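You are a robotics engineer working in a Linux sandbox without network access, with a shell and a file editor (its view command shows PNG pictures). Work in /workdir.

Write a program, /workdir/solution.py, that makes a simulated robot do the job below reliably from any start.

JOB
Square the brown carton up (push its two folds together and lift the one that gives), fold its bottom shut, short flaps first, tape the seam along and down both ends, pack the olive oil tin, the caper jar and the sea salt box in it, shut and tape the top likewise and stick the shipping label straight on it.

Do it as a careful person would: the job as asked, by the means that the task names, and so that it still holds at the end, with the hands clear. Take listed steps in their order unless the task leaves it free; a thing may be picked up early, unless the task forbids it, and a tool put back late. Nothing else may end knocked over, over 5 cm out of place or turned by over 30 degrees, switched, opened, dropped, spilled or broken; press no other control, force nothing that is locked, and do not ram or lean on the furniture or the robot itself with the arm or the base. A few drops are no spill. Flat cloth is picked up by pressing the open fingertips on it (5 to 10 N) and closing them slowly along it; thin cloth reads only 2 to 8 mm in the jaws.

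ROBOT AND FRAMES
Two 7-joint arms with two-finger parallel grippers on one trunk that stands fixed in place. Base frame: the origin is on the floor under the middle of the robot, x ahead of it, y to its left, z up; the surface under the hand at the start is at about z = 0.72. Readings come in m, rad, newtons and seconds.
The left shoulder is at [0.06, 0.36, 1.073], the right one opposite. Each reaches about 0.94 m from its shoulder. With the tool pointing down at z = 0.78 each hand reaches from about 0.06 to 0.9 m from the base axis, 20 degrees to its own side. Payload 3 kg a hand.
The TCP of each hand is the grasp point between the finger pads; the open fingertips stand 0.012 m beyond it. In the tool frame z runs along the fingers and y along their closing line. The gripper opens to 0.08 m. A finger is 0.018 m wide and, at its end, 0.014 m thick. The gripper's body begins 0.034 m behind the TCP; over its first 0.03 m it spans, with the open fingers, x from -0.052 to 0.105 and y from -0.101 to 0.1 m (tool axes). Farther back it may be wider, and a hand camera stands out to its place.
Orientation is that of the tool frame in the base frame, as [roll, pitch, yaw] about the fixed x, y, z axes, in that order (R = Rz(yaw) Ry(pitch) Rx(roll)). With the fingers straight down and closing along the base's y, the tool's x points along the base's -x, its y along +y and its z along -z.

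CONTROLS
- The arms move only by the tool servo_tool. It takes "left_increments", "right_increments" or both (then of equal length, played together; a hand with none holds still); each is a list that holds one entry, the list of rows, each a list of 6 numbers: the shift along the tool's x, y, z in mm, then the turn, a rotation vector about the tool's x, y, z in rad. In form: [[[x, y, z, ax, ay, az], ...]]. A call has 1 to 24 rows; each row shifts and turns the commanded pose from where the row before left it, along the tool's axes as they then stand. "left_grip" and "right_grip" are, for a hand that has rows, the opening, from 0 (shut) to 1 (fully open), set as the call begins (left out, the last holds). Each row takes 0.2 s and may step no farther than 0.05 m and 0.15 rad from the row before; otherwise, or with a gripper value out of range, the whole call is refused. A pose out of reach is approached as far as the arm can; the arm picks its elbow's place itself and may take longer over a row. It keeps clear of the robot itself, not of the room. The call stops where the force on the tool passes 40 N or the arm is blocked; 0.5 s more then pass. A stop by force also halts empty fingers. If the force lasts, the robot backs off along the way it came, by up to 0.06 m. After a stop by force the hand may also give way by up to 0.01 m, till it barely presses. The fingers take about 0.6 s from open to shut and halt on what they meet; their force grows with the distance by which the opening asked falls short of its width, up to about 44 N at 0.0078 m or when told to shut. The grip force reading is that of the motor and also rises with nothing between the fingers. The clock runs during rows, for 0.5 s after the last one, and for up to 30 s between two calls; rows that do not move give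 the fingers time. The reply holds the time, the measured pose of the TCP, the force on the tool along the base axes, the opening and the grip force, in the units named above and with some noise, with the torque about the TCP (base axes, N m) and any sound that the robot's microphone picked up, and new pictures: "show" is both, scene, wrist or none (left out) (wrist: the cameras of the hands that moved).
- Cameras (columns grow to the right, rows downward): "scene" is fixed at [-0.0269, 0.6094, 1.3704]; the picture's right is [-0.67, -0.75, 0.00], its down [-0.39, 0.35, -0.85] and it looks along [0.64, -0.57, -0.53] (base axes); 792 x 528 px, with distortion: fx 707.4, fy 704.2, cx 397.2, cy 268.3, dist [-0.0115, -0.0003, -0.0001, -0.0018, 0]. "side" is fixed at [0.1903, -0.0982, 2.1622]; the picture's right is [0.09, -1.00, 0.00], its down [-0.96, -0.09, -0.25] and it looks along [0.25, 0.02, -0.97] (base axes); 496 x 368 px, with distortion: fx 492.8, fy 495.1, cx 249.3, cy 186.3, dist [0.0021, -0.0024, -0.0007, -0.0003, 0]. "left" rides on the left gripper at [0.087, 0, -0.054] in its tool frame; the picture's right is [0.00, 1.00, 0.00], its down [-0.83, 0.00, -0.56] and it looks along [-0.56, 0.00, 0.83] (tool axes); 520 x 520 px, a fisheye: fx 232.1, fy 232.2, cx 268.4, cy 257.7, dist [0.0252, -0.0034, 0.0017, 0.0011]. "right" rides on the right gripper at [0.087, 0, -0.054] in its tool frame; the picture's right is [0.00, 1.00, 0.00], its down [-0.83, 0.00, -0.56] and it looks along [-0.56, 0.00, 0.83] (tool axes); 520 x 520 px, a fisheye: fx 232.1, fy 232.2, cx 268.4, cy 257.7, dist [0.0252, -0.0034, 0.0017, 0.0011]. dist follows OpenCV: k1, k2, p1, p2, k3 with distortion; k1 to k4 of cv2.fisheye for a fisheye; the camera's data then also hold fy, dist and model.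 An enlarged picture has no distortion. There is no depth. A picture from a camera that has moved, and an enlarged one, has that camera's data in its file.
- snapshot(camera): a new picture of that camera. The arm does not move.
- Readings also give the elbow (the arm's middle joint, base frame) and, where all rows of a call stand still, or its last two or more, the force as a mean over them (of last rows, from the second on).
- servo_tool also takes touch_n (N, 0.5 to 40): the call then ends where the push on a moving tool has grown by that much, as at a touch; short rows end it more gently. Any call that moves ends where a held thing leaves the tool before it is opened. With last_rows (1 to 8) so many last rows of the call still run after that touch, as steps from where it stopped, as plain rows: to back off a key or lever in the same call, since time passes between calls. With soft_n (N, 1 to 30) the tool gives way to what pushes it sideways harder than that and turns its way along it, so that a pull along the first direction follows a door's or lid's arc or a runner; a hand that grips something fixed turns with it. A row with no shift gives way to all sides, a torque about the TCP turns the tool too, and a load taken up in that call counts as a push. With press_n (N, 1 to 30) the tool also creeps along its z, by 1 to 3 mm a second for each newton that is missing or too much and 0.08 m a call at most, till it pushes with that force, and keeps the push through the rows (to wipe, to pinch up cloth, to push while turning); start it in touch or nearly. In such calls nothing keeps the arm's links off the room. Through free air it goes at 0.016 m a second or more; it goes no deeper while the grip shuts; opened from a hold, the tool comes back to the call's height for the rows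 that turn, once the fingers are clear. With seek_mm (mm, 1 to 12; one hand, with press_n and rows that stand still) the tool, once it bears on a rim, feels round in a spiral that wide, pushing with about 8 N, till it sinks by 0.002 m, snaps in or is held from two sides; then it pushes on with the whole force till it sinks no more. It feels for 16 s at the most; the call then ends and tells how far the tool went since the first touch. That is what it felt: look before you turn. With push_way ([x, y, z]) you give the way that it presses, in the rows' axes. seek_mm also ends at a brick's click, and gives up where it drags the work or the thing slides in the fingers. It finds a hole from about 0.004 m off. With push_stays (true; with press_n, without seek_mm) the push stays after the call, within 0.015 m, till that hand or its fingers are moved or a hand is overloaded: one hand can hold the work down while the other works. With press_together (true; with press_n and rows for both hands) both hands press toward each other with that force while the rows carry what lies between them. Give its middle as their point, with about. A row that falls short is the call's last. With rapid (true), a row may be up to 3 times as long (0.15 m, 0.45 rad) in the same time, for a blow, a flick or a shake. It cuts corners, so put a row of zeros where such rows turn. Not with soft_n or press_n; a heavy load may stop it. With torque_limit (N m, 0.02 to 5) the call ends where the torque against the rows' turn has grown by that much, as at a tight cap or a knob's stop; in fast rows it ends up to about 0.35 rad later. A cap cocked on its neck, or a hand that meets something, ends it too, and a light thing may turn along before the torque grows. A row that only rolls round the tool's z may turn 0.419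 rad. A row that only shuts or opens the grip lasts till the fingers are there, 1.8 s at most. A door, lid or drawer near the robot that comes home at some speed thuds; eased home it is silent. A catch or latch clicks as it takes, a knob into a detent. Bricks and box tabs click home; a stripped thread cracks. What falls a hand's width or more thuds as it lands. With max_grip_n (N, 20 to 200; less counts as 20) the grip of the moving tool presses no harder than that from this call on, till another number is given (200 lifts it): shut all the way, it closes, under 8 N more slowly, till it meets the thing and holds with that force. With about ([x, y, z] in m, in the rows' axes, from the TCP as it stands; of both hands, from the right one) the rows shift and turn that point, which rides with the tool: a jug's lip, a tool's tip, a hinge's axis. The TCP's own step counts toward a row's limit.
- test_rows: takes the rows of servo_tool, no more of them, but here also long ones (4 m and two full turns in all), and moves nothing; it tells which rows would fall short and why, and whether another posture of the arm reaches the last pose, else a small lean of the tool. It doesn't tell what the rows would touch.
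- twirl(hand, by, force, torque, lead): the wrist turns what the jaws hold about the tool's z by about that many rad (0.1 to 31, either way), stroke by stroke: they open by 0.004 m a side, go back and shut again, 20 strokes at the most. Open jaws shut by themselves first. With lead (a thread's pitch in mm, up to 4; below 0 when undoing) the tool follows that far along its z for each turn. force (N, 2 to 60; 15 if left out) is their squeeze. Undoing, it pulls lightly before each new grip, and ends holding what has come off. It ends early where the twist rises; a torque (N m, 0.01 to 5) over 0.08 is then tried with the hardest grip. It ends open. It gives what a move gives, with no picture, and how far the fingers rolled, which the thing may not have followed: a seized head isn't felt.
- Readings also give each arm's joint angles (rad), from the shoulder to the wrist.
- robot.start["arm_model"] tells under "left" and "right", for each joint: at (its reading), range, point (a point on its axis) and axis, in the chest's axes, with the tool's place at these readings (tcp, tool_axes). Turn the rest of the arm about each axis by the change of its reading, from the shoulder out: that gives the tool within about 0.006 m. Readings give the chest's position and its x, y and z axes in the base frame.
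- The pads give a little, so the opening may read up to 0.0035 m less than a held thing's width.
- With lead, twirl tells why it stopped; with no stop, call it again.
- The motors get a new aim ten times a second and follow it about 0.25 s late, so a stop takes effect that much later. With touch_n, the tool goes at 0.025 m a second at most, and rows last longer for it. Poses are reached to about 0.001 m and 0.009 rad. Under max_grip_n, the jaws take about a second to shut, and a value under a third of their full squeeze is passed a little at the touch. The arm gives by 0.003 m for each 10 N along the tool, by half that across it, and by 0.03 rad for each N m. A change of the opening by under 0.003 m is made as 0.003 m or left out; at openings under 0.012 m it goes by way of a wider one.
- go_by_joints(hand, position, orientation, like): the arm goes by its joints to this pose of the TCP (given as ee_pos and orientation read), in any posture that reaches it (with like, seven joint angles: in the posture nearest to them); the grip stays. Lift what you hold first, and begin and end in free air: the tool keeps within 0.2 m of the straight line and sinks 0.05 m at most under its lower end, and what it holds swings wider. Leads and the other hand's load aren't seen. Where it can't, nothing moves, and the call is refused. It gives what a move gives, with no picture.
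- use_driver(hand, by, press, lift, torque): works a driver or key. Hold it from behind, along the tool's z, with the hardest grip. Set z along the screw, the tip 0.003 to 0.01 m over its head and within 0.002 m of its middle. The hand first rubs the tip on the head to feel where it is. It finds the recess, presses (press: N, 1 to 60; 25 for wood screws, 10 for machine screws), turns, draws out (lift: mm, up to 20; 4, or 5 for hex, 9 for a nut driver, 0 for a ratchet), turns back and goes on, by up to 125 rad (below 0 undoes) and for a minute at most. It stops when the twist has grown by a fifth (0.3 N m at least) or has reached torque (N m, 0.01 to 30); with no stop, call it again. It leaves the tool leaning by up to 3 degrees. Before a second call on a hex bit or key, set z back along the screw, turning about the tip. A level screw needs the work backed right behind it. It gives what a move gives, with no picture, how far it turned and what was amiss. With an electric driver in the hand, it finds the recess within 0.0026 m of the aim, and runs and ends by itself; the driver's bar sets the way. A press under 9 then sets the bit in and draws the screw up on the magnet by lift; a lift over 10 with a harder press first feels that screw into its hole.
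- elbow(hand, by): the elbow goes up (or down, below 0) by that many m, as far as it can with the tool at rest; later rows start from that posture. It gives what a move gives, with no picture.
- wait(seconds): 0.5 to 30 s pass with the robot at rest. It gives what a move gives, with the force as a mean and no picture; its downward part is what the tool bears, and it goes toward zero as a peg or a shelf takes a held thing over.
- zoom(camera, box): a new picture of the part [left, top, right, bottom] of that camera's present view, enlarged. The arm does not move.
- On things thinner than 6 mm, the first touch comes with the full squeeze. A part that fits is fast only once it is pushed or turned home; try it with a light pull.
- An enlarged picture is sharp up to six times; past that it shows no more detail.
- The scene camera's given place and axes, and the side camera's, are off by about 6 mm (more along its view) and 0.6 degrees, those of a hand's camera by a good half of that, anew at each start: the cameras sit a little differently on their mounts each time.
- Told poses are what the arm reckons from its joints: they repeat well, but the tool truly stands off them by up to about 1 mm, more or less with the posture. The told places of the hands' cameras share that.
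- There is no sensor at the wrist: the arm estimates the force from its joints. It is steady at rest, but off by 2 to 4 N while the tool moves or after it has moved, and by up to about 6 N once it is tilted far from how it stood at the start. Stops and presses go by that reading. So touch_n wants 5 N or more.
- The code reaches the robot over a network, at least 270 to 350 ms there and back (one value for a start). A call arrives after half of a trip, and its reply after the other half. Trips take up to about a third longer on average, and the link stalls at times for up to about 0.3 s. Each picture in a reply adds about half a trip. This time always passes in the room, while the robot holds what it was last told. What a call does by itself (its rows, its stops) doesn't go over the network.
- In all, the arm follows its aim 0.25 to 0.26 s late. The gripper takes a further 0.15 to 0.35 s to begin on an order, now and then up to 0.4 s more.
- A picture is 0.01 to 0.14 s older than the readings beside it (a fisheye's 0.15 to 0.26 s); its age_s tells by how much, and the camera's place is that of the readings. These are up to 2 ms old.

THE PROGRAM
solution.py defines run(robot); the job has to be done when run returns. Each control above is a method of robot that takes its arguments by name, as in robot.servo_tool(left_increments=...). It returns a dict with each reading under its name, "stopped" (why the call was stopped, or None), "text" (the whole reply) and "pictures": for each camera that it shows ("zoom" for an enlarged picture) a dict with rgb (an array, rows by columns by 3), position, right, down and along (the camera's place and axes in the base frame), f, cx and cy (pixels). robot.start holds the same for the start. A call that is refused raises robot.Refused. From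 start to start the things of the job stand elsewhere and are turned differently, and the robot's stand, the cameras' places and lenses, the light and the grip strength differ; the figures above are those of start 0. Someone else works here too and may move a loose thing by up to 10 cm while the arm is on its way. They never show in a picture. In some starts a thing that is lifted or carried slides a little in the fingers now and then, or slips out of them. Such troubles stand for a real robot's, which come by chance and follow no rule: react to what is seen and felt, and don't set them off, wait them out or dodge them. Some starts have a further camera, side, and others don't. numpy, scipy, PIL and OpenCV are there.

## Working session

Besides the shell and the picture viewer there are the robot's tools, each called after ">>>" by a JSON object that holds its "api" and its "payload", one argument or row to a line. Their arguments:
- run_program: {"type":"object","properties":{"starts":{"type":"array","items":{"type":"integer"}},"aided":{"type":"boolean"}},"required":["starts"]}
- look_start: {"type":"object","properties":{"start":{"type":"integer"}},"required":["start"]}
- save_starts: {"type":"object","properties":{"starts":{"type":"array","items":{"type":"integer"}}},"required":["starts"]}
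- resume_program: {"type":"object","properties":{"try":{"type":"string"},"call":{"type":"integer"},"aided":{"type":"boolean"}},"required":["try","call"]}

Start 0 reads:
clock: 0.0
left_ee_pos: [0.5691, 0.3318, 1.0269]
left_orientation: [-3.141, 0.0, 3.142]
left_contact_force: [0.0, 0.0, 0.0]
left_moment: [0.0, 0.0, 0.0]
left_opening: 0.08
left_finger_force: 0.0
left_joint angles: [0.028, -0.061, 0.026, 2.262, 0.002, 0.942, 0.054]
left_elbow: [0.1228, 0.356, 1.393]
right_ee_pos: [0.6466, -0.2494, 1.0528]
right_orientation: [-3.142, 0.0, 3.14]
right_contact_force: [0.0, 0.0, 0.0]
right_moment: [0.0, 0.0, 0.0]
right_opening: 0.08
right_finger_force: 0.1
right_joint angles: [0.105, 0.162, 0.086, 1.908, -0.016, 1.072, 0.199]
right_elbow: [0.191, -0.339, 1.371]
chest position: [-0.0001, -0.0001, 1.0729]
chest axes: [[1.0, -0.0004, 0.0], [0.0004, 1.0, 0.0], [0.0, 0.0, 1.0]]
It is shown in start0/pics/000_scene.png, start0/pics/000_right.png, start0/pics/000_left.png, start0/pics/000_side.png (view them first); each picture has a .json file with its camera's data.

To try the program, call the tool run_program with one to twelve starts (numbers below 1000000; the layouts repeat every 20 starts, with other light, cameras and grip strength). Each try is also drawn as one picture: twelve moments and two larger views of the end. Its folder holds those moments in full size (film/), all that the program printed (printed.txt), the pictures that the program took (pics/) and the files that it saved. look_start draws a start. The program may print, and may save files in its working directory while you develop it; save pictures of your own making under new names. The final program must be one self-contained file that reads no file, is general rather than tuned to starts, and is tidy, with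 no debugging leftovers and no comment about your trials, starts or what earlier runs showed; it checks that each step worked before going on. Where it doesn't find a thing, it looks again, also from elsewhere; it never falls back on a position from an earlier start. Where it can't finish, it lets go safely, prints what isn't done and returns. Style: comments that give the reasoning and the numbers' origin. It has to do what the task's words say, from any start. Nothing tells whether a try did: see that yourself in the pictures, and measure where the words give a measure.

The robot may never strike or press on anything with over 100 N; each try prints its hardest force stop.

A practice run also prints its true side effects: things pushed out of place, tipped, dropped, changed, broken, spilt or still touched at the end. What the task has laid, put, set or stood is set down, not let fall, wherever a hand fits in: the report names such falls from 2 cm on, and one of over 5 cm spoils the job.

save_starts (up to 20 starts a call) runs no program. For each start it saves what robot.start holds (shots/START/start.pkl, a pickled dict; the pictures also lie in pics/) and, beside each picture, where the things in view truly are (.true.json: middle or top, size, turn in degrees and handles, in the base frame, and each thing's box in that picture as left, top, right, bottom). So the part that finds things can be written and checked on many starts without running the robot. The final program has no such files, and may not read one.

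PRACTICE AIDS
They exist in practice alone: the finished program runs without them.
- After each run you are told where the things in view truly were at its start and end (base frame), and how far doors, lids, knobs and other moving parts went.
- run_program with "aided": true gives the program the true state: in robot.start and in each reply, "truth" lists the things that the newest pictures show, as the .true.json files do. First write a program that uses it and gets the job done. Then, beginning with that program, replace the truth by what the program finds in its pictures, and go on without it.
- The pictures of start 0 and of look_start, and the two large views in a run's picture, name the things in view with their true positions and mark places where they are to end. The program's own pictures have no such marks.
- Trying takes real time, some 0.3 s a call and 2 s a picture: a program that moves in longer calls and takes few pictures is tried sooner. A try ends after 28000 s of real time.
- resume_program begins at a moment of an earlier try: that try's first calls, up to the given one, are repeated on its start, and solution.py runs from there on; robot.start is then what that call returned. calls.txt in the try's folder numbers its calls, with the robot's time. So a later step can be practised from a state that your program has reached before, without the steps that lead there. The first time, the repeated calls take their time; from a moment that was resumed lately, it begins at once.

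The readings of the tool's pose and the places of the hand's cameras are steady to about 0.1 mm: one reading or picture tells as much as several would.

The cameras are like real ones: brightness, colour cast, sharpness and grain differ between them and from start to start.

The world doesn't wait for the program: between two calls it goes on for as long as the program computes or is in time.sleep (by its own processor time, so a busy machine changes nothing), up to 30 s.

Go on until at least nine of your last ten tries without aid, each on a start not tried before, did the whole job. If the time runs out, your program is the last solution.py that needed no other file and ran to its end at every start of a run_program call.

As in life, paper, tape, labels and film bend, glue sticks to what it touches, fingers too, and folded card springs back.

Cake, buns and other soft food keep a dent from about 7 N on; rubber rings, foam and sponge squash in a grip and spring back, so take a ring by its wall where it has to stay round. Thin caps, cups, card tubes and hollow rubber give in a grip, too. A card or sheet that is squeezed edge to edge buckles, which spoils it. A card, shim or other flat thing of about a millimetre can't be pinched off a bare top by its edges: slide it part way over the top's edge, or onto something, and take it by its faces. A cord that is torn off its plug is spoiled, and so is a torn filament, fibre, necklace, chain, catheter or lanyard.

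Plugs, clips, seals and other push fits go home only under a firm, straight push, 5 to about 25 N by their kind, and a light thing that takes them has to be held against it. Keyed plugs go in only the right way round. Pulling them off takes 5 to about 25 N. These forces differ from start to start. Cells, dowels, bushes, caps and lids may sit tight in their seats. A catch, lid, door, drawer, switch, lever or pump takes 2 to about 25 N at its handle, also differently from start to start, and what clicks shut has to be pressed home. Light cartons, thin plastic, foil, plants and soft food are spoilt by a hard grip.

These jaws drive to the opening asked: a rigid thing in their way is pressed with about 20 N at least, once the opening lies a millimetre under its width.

```bash
cd /workdir; ls -laR . | head -50; cat start0/pics/*.json | head -150; nproc; free -g; python3 -V
```

```text
.:
total 16
drwxr-xr-x  4 agent agent 4096 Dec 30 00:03 .
drwxr-xr-x 22 root  root  4096 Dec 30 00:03 ..
drwxr-xr-x  2 agent agent 4096 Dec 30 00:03 pics
drwxr-xr-x  3 agent agent 4096 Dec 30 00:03 start0

./pics:
total 8
drwxr-xr-x 2 agent agent 4096 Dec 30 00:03 .
drwxr-xr-x 4 agent agent 4096 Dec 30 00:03 ..

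./start0:
total 12
drwxr-xr-x 3 agent agent 4096 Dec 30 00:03 .
drwxr-xr-x 4 agent agent 4096 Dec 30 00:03 ..
drwxr-xr-x 2 agent agent 4096 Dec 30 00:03 pics

./start0/pics:
total 1700
drwxr-xr-x 2 agent agent   4096 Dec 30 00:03 .
drwxr-xr-x 3 agent agent   4096 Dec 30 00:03 ..
-rw-r--r-- 1 agent agent    272 Jan  1  1970 000_left.json
-rw-r--r-- 1 agent agent 434109 Jan  1  1970 000_left.png
-rw-r--r-- 1 agent agent    271 Jan  1  1970 000_right.json
-rw-r--r-- 1 agent agent 314978 Jan  1  1970 000_right.png
-rw-r--r-- 1 agent agent    280 Jan  1  1970 000_scene.json
-rw-r--r-- 1 agent agent 659260 Jan  1  1970 000_scene.png
-rw-r--r-- 1 agent agent    278 Jan  1  1970 000_side.json
-rw-r--r-- 1 agent agent 305538 Jan  1  1970 000_side.png
{"position": [0.483, 0.3315, 1.0806], "right": [0.0013, 1.0, -0.0005], "down": [0.8272, -0.0008, 0.5618], "along": [0.5618, -0.0012, -0.8272], "f": 232.1, "cx": 268.4, "cy": 257.7, "fy": 232.2, "dist": [0.0252, -0.0034, 0.0017, 0.0011], "model": "fisheye", "age_s": 0.194}{"position": [0.5596, -0.2492, 1.1071], "right": [0.0014, 1.0, -0.0004], "down": [0.8272, -0.001, 0.562], "along": [0.562, -0.0011, -0.8272], "f": 232.1, "cx": 268.4, "cy": 257.7, "fy": 232.2, "dist": [0.0252, -0.0034, 0.0017, 0.0011], "model": "fisheye", "age_s": 0.203}{"position": [-0.0269, 0.6094, 1.3704], "right": [-0.665, -0.7468, 0.0], "down": [-0.3923, 0.3494, -0.8509], "along": [0.6355, -0.5659, -0.5254], "f": 707.4, "cx": 397.2, "cy": 268.3, "fy": 704.2, "dist": [-0.0115, -0.0003, -0.0001, -0.0018, 0], "model": "radial", "age_s": 0.045}{"position": [0.1903, -0.0982, 2.1622], "right": [0.0921, -0.9957, 0.0], "down": [-0.963, -0.0891, -0.2544], "along": [0.2534, 0.0234, -0.9671], "f": 492.8, "cx": 249.3, "cy": 186.3, "fy": 495.1, "dist": [0.0021, -0.0024, -0.0007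, -0.0003, 0], "model": "radial", "age_s": 0.082}2
               total        used        free      shared  buff/cache   available
Mem:               3           0           3           0           0           3
Swap:              0           0           0
Python 3.13.15
```

View /workdir/start0/pics/000_scene.png

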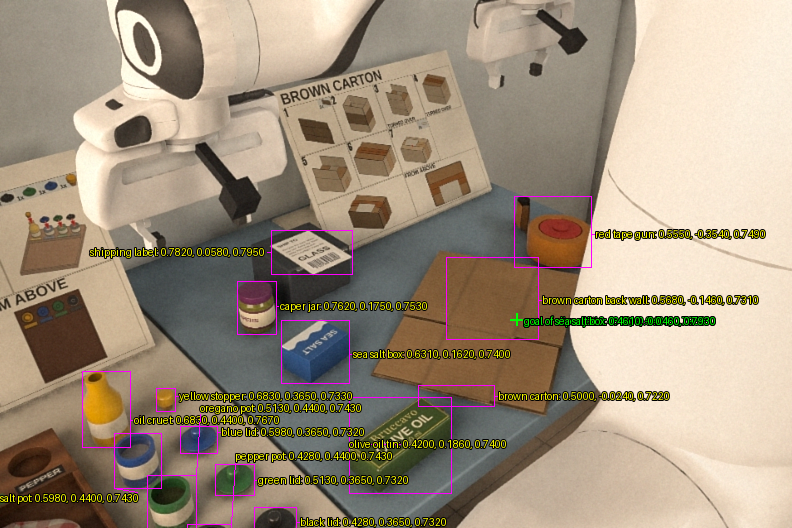

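View /workdir/start0/pics/000_side.png

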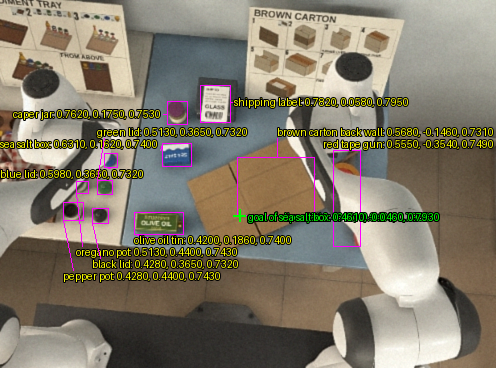

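View /workdir/start0/pics/000_left.png

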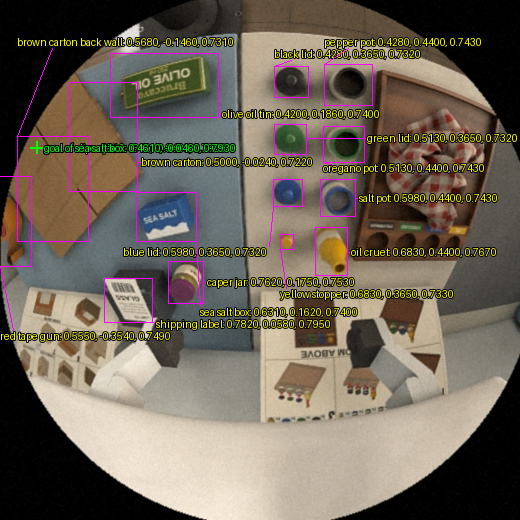

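View /workdir/start0/pics/000_right.png

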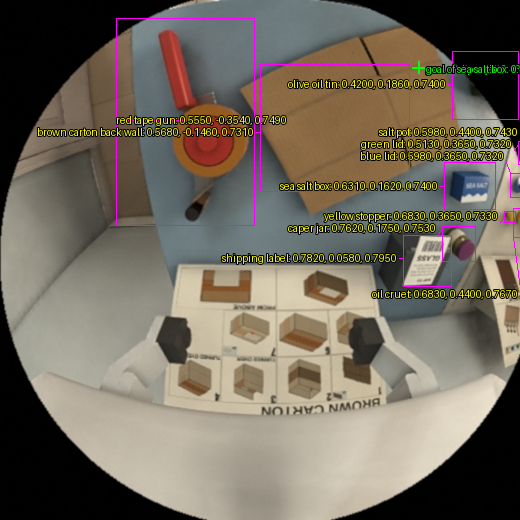

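>>> {"api": "save_starts", "payload": {
  "starts": [0,1,2,3,4,5,6,7,8,9,10,11,12,13,14,15,16,17,18,19]
}}

```text
shots/0: start.pkl, pics/000_scene.true.json, pics/000_right.true.json, pics/000_left.true.json, pics/000_side.true.json
shots/1: start.pkl, pics/000_scene.true.json, pics/000_right.true.json, pics/000_left.true.json, pics/000_side.true.json
shots/2: start.pkl, pics/000_scene.true.json, pics/000_right.true.json, pics/000_left.true.json, pics/000_side.true.json
shots/3: start.pkl, pics/000_scene.true.json, pics/000_right.true.json, pics/000_left.true.json, pics/000_side.true.json
shots/4: start.pkl, pics/000_scene.true.json, pics/000_right.true.json, pics/000_left.true.json, pics/000_side.true.json
shots/5: start.pkl, pics/000_scene.true.json, pics/000_right.true.json, pics/000_left.true.json, pics/000_side.true.json
shots/6: start.pkl, pics/000_scene.true.json, pics/000_right.true.json, pics/000_left.true.json, pics/000_side.true.json
shots/7: start.pkl, pics/000_scene.true.json, pics/000_right.true.json, pics/000_left.true.json, pics/000_side.true.json
shots/8: start.pkl, pics/000_scene.true.json, pics/000_right.true.json, pics/000_left.true.json, pics/000_side.true.json
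shots/9: start.pkl, pics/000_scene.true.json, pics/000_right.true.json, pics/000_left.true.json, pics/000_side.true.json
shots/10: start.pkl, pics/000_scene.true.json, pics/000_right.true.json, pics/000_left.true.json, pics/000_side.true.json
shots/11: start.pkl, pics/000_scene.true.json, pics/000_right.true.json, pics/000_left.true.json, pics/000_side.true.json
shots/12: start.pkl, pics/000_scene.true.json, pics/000_right.true.json, pics/000_left.true.json, pics/000_side.true.json
shots/13: start.pkl, pics/000_scene.true.json, pics/000_right.true.json, pics/000_left.true.json, pics/000_side.true.json
shots/14: start.pkl, pics/000_scene.true.json, pics/000_right.true.json, pics/000_left.true.json, pics/000_side.true.json
shots/15: start.pkl, pics/000_scene.true.json, pics/000_right.true.json, pics/000_left.true.json, pics/000_side.true.json
shots/16: start.pkl, pics/000_scene.true.json, pics/000_right.true.json, pics/000_left.true.json, pics/000_side.true.json
shots/17: start.pkl, pics/000_scene.true.json, pics/000_right.true.json, pics/000_left.true.json, pics/000_side.true.json
shots/18: start.pkl, pics/000_scene.true.json, pics/000_right.true.json, pics/000_left.true.json, pics/000_side.true.json
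shots/19: start.pkl, pics/000_scene.true.json, pics/000_right.true.json, pics/000_left.true.json, pics/000_side.true.json
```

```bash
cd /workdir; ls shots/0/pics; python3 -c "
import json,pickle
seen={}
for c in ['scene','side','left','right']:
    d=json.load(open(f'shots/0/pics/000_{c}.true.json'))
    print(c, type(d))
    for t in (d if isinstance(d,list) else [d]): print(t)
s=pickle.load(open('shots/0/start.pkl','rb'))
for k,v in s.items():
    if k!='pictures': print(k,v)
print({k:list(v.keys()) for k,v in s['pictures'].items()})
"
```

```text
000_left.json
000_left.png
000_left.true.json
000_right.json
000_right.png
000_right.true.json
000_scene.json
000_scene.png
000_scene.true.json
000_side.json
000_side.png
000_side.true.json
scene <class 'dict'>
{'time_s': 0.0, 'things': [{'name': 'brown carton', 'centre': [0.5, -0.024, 0.722], 'size': [0.21, 0.101, 0.004], 'yaw': -61.0, 'tilt': 0, 'foot_top_z': [0.72, 0.723], 'box': [418, 385, 494, 406]}, {'name': 'olive oil tin', 'centre': [0.42, 0.186, 0.74], 'size': [0.133, 0.054, 0.04], 'yaw': -87.0, 'tilt': 0, 'foot_top_z': [0.72, 0.76], 'box': [349, 397, 451, 493]}, {'name': 'brown carton inside', 'top': [0.461, -0.046, 0.793], 'size': [0.198, 0.128], 'yaw': -61.0}, {'name': 'caper jar', 'centre': [0.762, 0.175, 0.753], 'size': [0.052, 0.052, 0.065], 'yaw': -163.0, 'tilt': 0, 'foot_top_z': [0.72, 0.785], 'box': [237, 281, 276, 334]}, {'name': 'sea salt box', 'centre': [0.631, 0.162, 0.74], 'size': [0.08, 0.054, 0.04], 'yaw': 100.0, 'tilt': 0, 'foot_top_z': [0.72, 0.76], 'box': [281, 320, 349, 383]}, {'name': 'shipping label', 'centre': [0.782, 0.058, 0.795], 'size': [0.076, 0.114, 0.0], 'yaw': -89.0, 'tilt': 0, 'foot_top_z': [0.794, 0.796], 'box': [271, 230, 352, 274]}, {'name': 'blue lid', 'centre': [0.598, 0.365, 0.732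], 'size': [0.044, 0.044, 0.025], 'yaw': -90.0, 'tilt': 0, 'foot_top_z': [0.72, 0.745], 'box': [180, 426, 217, 453]}, {'name': 'green lid', 'centre': [0.513, 0.365, 0.732], 'size': [0.044, 0.044, 0.025], 'yaw': -90.0, 'tilt': 0, 'foot_top_z': [0.72, 0.745], 'box': [215, 464, 254, 495]}, {'name': 'salt pot', 'centre': [0.598, 0.44, 0.743], 'size': [0.044, 0.044, 0.046], 'yaw': -90.0, 'tilt': 0, 'foot_top_z': [0.72, 0.766], 'box': [114, 433, 161, 488]}, {'name': 'oil cruet', 'centre': [0.683, 0.44, 0.767], 'size': [0.044, 0.044, 0.095], 'yaw': -90.0, 'tilt': 0, 'foot_top_z': [0.72, 0.815], 'box': [82, 371, 130, 447]}, {'name': 'oregano pot', 'centre': [0.513, 0.44, 0.743], 'size': [0.044, 0.044, 0.046], 'yaw': -90.0, 'tilt': 0, 'foot_top_z': [0.72, 0.766], 'box': [147, 475, 196, 535]}, {'name': 'yellow stopper', 'centre': [0.683, 0.365, 0.733], 'size': [0.023, 0.023, 0.026], 'yaw': -90.0, 'tilt': 0, 'foot_top_z': [0.72, 0.746], 'box': [156, 388, 175, 411]}, {'name': 'red tape gun', 'centre': [0.555, -0.354, 0.749], 'size': [0.307, 0.125, 0.058], 'yaw': 11.0, 'tilt': 0, 'foot_top_z': [0.72, 0.778], 'handles': [[0.466, -0.389, 0.749]], 'box': [514, 196, 591, 267]}, {'name': 'black lid', 'centre': [0.428, 0.365, 0.732], 'size': [0.044, 0.044, 0.025], 'yaw': -90.0, 'tilt': 0, 'foot_top_z': [0.72, 0.745], 'box': [254, 507, 296, 540]}, {'name': 'pepper pot', 'centre': [0.428, 0.44, 0.743], 'size': [0.044, 0.044, 0.046], 'yaw': -90.0, 'tilt': 0, 'foot_top_z': [0.72, 0.766], 'box': [187, 524, 231, 540]}, {'name': 'brown carton back wall', 'centre': [0.568, -0.146, 0.731], 'moves': 'turns', 'axis': [-0.87, -0.49, 0.0], 'pivot': [0.62, -0.238, 0.729], 'now': 178.0, 'shut_open': [90.0, 0.0], 'box': [446, 257, 538, 339]}]}
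side <class 'dict'>
{'time_s': 0.0, 'things': [{'name': 'brown carton', 'centre': [0.5, -0.024, 0.722], 'size': [0.21, 0.101, 0.004], 'yaw': -61.0, 'tilt': 0, 'foot_top_z': [0.72, 0.723]}, {'name': 'olive oil tin', 'centre': [0.42, 0.186, 0.74], 'size': [0.133, 0.054, 0.04], 'yaw': -87.0, 'tilt': 0, 'foot_top_z': [0.72, 0.76], 'box': [134, 212, 183, 234]}, {'name': 'brown carton inside', 'top': [0.461, -0.046, 0.793], 'size': [0.198, 0.128], 'yaw': -61.0}, {'name': 'caper jar', 'centre': [0.762, 0.175, 0.753], 'size': [0.052, 0.052, 0.065], 'yaw': -163.0, 'tilt': 0, 'foot_top_z': [0.72, 0.785], 'box': [167, 101, 187, 124]}, {'name': 'sea salt box', 'centre': [0.631, 0.162, 0.74], 'size': [0.08, 0.054, 0.04], 'yaw': 100.0, 'tilt': 0, 'foot_top_z': [0.72, 0.76], 'box': [162, 143, 191, 166]}, {'name': 'shipping label', 'centre': [0.782, 0.058, 0.795], 'size': [0.076, 0.114, 0.0], 'yaw': -89.0, 'tilt': 0, 'foot_top_z': [0.794, 0.796], 'box': [200, 85, 230, 122]}, {'name': 'blue lid', 'centre': [0.598, 0.365, 0.732], 'size': [0.044, 0.044, 0.025], 'yaw': -90.0, 'tilt': 0, 'foot_top_z': [0.72, 0.745], 'box': [104, 153, 117, 167]}, {'name': 'green lid', 'centre': [0.513, 0.365, 0.732], 'size': [0.044, 0.044, 0.025], 'yaw': -90.0, 'tilt': 0, 'foot_top_z': [0.72, 0.745], 'box': [97, 180, 112, 194]}, {'name': 'salt pot', 'centre': [0.598, 0.44, 0.743], 'size': [0.044, 0.044, 0.046], 'yaw': -90.0, 'tilt': 0, 'foot_top_z': [0.72, 0.766]}, {'name': 'oil cruet', 'centre': [0.683, 0.44, 0.767], 'size': [0.044, 0.044, 0.095], 'yaw': -90.0, 'tilt': 0, 'foot_top_z': [0.72, 0.815]}, {'name': 'oregano pot', 'centre': [0.513, 0.44, 0.743], 'size': [0.044, 0.044, 0.046], 'yaw': -90.0, 'tilt': 0, 'foot_top_z': [0.72, 0.766], 'box': [76, 181, 88, 193]}, {'name': 'yellow stopper', 'centre': [0.683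, 0.365, 0.733], 'size': [0.023, 0.023, 0.026], 'yaw': -90.0, 'tilt': 0, 'foot_top_z': [0.72, 0.746]}, {'name': 'red tape gun', 'centre': [0.555, -0.354, 0.749], 'size': [0.307, 0.125, 0.058], 'yaw': 11.0, 'tilt': 0, 'foot_top_z': [0.72, 0.778], 'handles': [[0.466, -0.389, 0.749]], 'box': [333, 150, 360, 246]}, {'name': 'black lid', 'centre': [0.428, 0.365, 0.732], 'size': [0.044, 0.044, 0.025], 'yaw': -90.0, 'tilt': 0, 'foot_top_z': [0.72, 0.745], 'box': [92, 208, 108, 223]}, {'name': 'pepper pot', 'centre': [0.428, 0.44, 0.743], 'size': [0.044, 0.044, 0.046], 'yaw': -90.0, 'tilt': 0, 'foot_top_z': [0.72, 0.766], 'box': [63, 202, 83, 220]}, {'name': 'brown carton back wall', 'centre': [0.568, -0.146, 0.731], 'moves': 'turns', 'axis': [-0.87, -0.49, 0.0], 'pivot': [0.62, -0.238, 0.729], 'now': 178.0, 'shut_open': [90.0, 0.0], 'box': [237, 157, 314, 215]}]}
left <class 'dict'>
{'time_s': 0.0, 'things': [{'name': 'brown carton', 'centre': [0.5, -0.024, 0.722], 'size': [0.21, 0.101, 0.004], 'yaw': -61.0, 'tilt': 0, 'foot_top_z': [0.72, 0.723], 'box': [69, 82, 137, 191]}, {'name': 'olive oil tin', 'centre': [0.42, 0.186, 0.74], 'size': [0.133, 0.054, 0.04], 'yaw': -87.0, 'tilt': 0, 'foot_top_z': [0.72, 0.76], 'box': [110, 53, 218, 117]}, {'name': 'brown carton inside', 'top': [0.461, -0.046, 0.793], 'size': [0.198, 0.128], 'yaw': -61.0}, {'name': 'caper jar', 'centre': [0.762, 0.175, 0.753], 'size': [0.052, 0.052, 0.065], 'yaw': -163.0, 'tilt': 0, 'foot_top_z': [0.72, 0.785], 'box': [168, 261, 203, 303]}, {'name': 'sea salt box', 'centre': [0.631, 0.162, 0.74], 'size': [0.08, 0.054, 0.04], 'yaw': 100.0, 'tilt': 0, 'foot_top_z': [0.72, 0.76], 'box': [136, 192, 196, 241]}, {'name': 'shipping label', 'centre': [0.782, 0.058, 0.795], 'size': [0.076, 0.114, 0.0], 'yaw': -89.0, 'tilt':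 0, 'foot_top_z': [0.794, 0.796], 'box': [104, 278, 152, 322]}, {'name': 'blue lid', 'centre': [0.598, 0.365, 0.732], 'size': [0.044, 0.044, 0.025], 'yaw': -90.0, 'tilt': 0, 'foot_top_z': [0.72, 0.745], 'box': [273, 179, 302, 206]}, {'name': 'green lid', 'centre': [0.513, 0.365, 0.732], 'size': [0.044, 0.044, 0.025], 'yaw': -90.0, 'tilt': 0, 'foot_top_z': [0.72, 0.745], 'box': [274, 124, 306, 154]}, {'name': 'salt pot', 'centre': [0.598, 0.44, 0.743], 'size': [0.044, 0.044, 0.046], 'yaw': -90.0, 'tilt': 0, 'foot_top_z': [0.72, 0.766], 'box': [320, 179, 355, 216]}, {'name': 'oil cruet', 'centre': [0.683, 0.44, 0.767], 'size': [0.044, 0.044, 0.095], 'yaw': -90.0, 'tilt': 0, 'foot_top_z': [0.72, 0.815], 'box': [315, 227, 347, 275]}, {'name': 'oregano pot', 'centre': [0.513, 0.44, 0.743], 'size': [0.044, 0.044, 0.046], 'yaw': -90.0, 'tilt': 0, 'foot_top_z': [0.72, 0.766], 'box': [323, 126, 364, 162]}, {'name': 'yellow stopper', 'centre': [0.683, 0.365, 0.733], 'size': [0.023, 0.023, 0.026], 'yaw': -90.0, 'tilt': 0, 'foot_top_z': [0.72, 0.746], 'box': [280, 234, 293, 249]}, {'name': 'red tape gun', 'centre': [0.555, -0.354, 0.749], 'size': [0.307, 0.125, 0.058], 'yaw': 11.0, 'tilt': 0, 'foot_top_z': [0.72, 0.778], 'handles': [[0.466, -0.389, 0.749]], 'box': [-4, 176, 31, 266]}, {'name': 'black lid', 'centre': [0.428, 0.365, 0.732], 'size': [0.044, 0.044, 0.025], 'yaw': -90.0, 'tilt': 0, 'foot_top_z': [0.72, 0.745], 'box': [274, 66, 308, 97]}, {'name': 'pepper pot', 'centre': [0.428, 0.44, 0.743], 'size': [0.044, 0.044, 0.046], 'yaw': -90.0, 'tilt': 0, 'foot_top_z': [0.72, 0.766], 'box': [324, 64, 372, 105]}, {'name': 'brown carton back wall', 'centre': [0.568, -0.146, 0.731], 'moves': 'turns', 'axis': [-0.87, -0.49, 0.0], 'pivot': [0.62, -0.238, 0.729], 'now': 178.0, 'shut_open':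 [90.0, 0.0], 'box': [17, 136, 88, 241]}]}
right <class 'dict'>
{'time_s': 0.0, 'things': [{'name': 'brown carton', 'centre': [0.5, -0.024, 0.722], 'size': [0.21, 0.101, 0.004], 'yaw': -61.0, 'tilt': 0, 'foot_top_z': [0.72, 0.723]}, {'name': 'olive oil tin', 'centre': [0.42, 0.186, 0.74], 'size': [0.133, 0.054, 0.04], 'yaw': -87.0, 'tilt': 0, 'foot_top_z': [0.72, 0.76], 'box': [452, 51, 518, 119]}, {'name': 'brown carton inside', 'top': [0.461, -0.046, 0.793], 'size': [0.198, 0.128], 'yaw': -61.0}, {'name': 'caper jar', 'centre': [0.762, 0.175, 0.753], 'size': [0.052, 0.052, 0.065], 'yaw': -163.0, 'tilt': 0, 'foot_top_z': [0.72, 0.785], 'box': [442, 226, 475, 261]}, {'name': 'sea salt box', 'centre': [0.631, 0.162, 0.74], 'size': [0.08, 0.054, 0.04], 'yaw': 100.0, 'tilt': 0, 'foot_top_z': [0.72, 0.76], 'box': [444, 162, 495, 209]}, {'name': 'shipping label', 'centre': [0.782, 0.058, 0.795], 'size': [0.076, 0.114, 0.0], 'yaw': -89.0, 'tilt': 0, 'foot_top_z': [0.794, 0.796], 'box': [403, 235, 451, 286]}, {'name': 'blue lid', 'centre': [0.598, 0.365, 0.732], 'size': [0.044, 0.044, 0.025], 'yaw': -90.0, 'tilt': 0, 'foot_top_z': [0.72, 0.745], 'box': [510, 173, 526, 197]}, {'name': 'green lid', 'centre': [0.513, 0.365, 0.732], 'size': [0.044, 0.044, 0.025], 'yaw': -90.0, 'tilt': 0, 'foot_top_z': [0.72, 0.745], 'box': [518, 141, 530, 164]}, {'name': 'salt pot', 'centre': [0.598, 0.44, 0.743], 'size': [0.044, 0.044, 0.046], 'yaw': -90.0, 'tilt': 0, 'foot_top_z': [0.72, 0.766], 'box': [522, 177, 537, 202]}, {'name': 'oil cruet', 'centre': [0.683, 0.44, 0.767], 'size': [0.044, 0.044, 0.095], 'yaw': -90.0, 'tilt': 0, 'foot_top_z': [0.72, 0.815], 'box': [513, 208, 540, 237]}, {'name': 'oregano pot', 'centre': [0.513, 0.44, 0.743], 'size': [0.044, 0.044, 0.046], 'yaw': -90.0, 'tilt':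 0, 'foot_top_z': [0.72, 0.766]}, {'name': 'yellow stopper', 'centre': [0.683, 0.365, 0.733], 'size': [0.023, 0.023, 0.026], 'yaw': -90.0, 'tilt': 0, 'foot_top_z': [0.72, 0.746], 'box': [504, 211, 515, 222]}, {'name': 'red tape gun', 'centre': [0.555, -0.354, 0.749], 'size': [0.307, 0.125, 0.058], 'yaw': 11.0, 'tilt': 0, 'foot_top_z': [0.72, 0.778], 'handles': [[0.466, -0.389, 0.749]], 'box': [116, 18, 254, 225]}, {'name': 'black lid', 'centre': [0.428, 0.365, 0.732], 'size': [0.044, 0.044, 0.025], 'yaw': -90.0, 'tilt': 0, 'foot_top_z': [0.72, 0.745]}, {'name': 'pepper pot', 'centre': [0.428, 0.44, 0.743], 'size': [0.044, 0.044, 0.046], 'yaw': -90.0, 'tilt': 0, 'foot_top_z': [0.72, 0.766]}, {'name': 'brown carton back wall', 'centre': [0.568, -0.146, 0.731], 'moves': 'turns', 'axis': [-0.87, -0.49, 0.0], 'pivot': [0.62, -0.238, 0.729], 'now': 178.0, 'shut_open': [90.0, 0.0], 'box': [260, 64, 409, 191]}]}
stopped None
text clock: 0.0
left_ee_pos: [0.5691, 0.3318, 1.0269]
left_orientation: [-3.141, 0.0, 3.142]
left_contact_force: [0.0, 0.0, 0.0]
left_moment: [0.0, 0.0, 0.0]
left_opening: 0.08
left_finger_force: 0.0
left_joint angles: [0.028, -0.061, 0.026, 2.262, 0.002, 0.942, 0.054]
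left_elbow: [0.1228, 0.356, 1.393]
right_ee_pos: [0.6466, -0.2494, 1.0528]
right_orientation: [-3.142, 0.0, 3.14]
right_contact_force: [0.0, 0.0, 0.0]
right_moment: [0.0, 0.0, 0.0]
right_opening: 0.08
right_finger_force: 0.1
right_joint angles: [0.105, 0.162, 0.086, 1.908, -0.016, 1.072, 0.199]
right_elbow: [0.191, -0.339, 1.371]
chest position: [-0.0001, -0.0001, 1.0729]
chest axes: [[1.0, -0.0004, 0.0], [0.0004, 1.0, 0.0], [0.0, 0.0, 1.0]]
clock 0.0
left_ee_pos [0.5691, 0.3318, 1.0269]
left_orientation [-3.141, 0.0, 3.142]
left_contact_force [0.0, 0.0, 0.0]
left_moment [0.0, 0.0, 0.0]
left_opening 0.08
left_finger_force 0.0
left_joint angles [0.028, -0.061, 0.026, 2.262, 0.002, 0.942, 0.054]
left_elbow [0.1228, 0.356, 1.393]
right_ee_pos [0.6466, -0.2494, 1.0528]
right_orientation [-3.142, 0.0, 3.14]
right_contact_force [0.0, 0.0, 0.0]
right_moment [0.0, 0.0, 0.0]
right_opening 0.08
right_finger_force 0.1
right_joint angles [0.105, 0.162, 0.086, 1.908, -0.016, 1.072, 0.199]
right_elbow [0.191, -0.339, 1.371]
chest position [-0.0001, -0.0001, 1.0729]
chest axes [[1.0, -0.0004, 0.0], [0.0004, 1.0, 0.0], [0.0, 0.0, 1.0]]
arm_model {'left': {'at': [0.02827, -0.06144, 0.0267, 2.26177, 0.00227, 0.94161, 0.05341], 'range': [[-2.86234, 2.86234], [-1.72788, 1.72788], [-2.86234, 2.86234], [0.10472, 3.03687], [-2.86234, 2.86234], [-0.57596, 3.12414], [-3.64774, 2.07694]], 'point': [[0.06, 0.36, 0.0], [0.06, 0.36, 0.0], [0.0406, 0.3605, 0.3154], [0.1228, 0.356, 0.3205], [0.4813, 0.3366, 0.161], [0.4813, 0.3366, 0.161], [0.5691, 0.3318, 0.054]], 'axis': [[0.0, 0.0, -1.0], [0.0283, 0.9996, 0.0], [0.0613, -0.0017, -0.9981], [0.0549, 0.9985, 0.0016], [-0.8071, 0.0434, 0.5888], [0.0535, 0.9986, -0.0002], [0.0004, 0.0002, 1.0]], 'slides': [False, False, False, False, False, False, False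], 'tcp': [0.5691, 0.3318, -0.046], 'tool_axes': [[-1.0, 0.0002, 0.0004], [0.0002, 1.0, -0.0002], [-0.0004, -0.0002, -1.0]]}, 'right': {'at': [0.10472, 0.16284, 0.08622, 1.90852, -0.01588, 1.07128, 0.19809], 'range': [[-2.86234, 2.86234], [-1.72788, 1.72788], [-2.86234, 2.86234], [0.10472, 3.03687], [-2.86234, 2.86234], [-0.57596, 3.12414], [-3.64774, 2.07694]], 'point': [[0.06, -0.36, 0.0], [0.06, -0.36, 0.0], [0.111, -0.3546, 0.3118], [0.1909, -0.3391, 0.2985], [0.5604, -0.2665, 0.1868], [0.5604, -0.2665, 0.1868], [0.6466, -0.2492, 0.0798]], 'axis': [[0.0, 0.0, 1.0], [-0.1046, 0.9945, 0.0], [0.1613, 0.017, 0.9868], [-0.1887, 0.9819, 0.014], [0.8606, 0.1722, -0.4793], [-0.1962, 0.9806, 0.0], [-0.0004, -0.0001, -1.0]], 'slides': [False, False, False, False, False, False, False], 'tcp': [0.6466, -0.2492, -0.0202], 'tool_axes': [[-1.0, 0.0006, 0.0004], [0.0006, 1.0, -0.0001], [-0.0004, -0.0001, -1.0]]}}
{'scene': ['position', 'right', 'down', 'along', 'f', 'cx', 'cy', 'fy', 'dist', 'model', 'age_s', 'rgb'], 'right': ['position', 'right', 'down', 'along', 'f', 'cx', 'cy', 'fy', 'dist', 'model', 'age_s', 'rgb'], 'left': ['position', 'right', 'down', 'along', 'f', 'cx', 'cy', 'fy', 'dist', 'model', 'age_s', 'rgb'], 'side': ['position', 'right', 'down', 'along', 'f', 'cx', 'cy', 'fy', 'dist', 'model', 'age_s', 'rgb']}
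```

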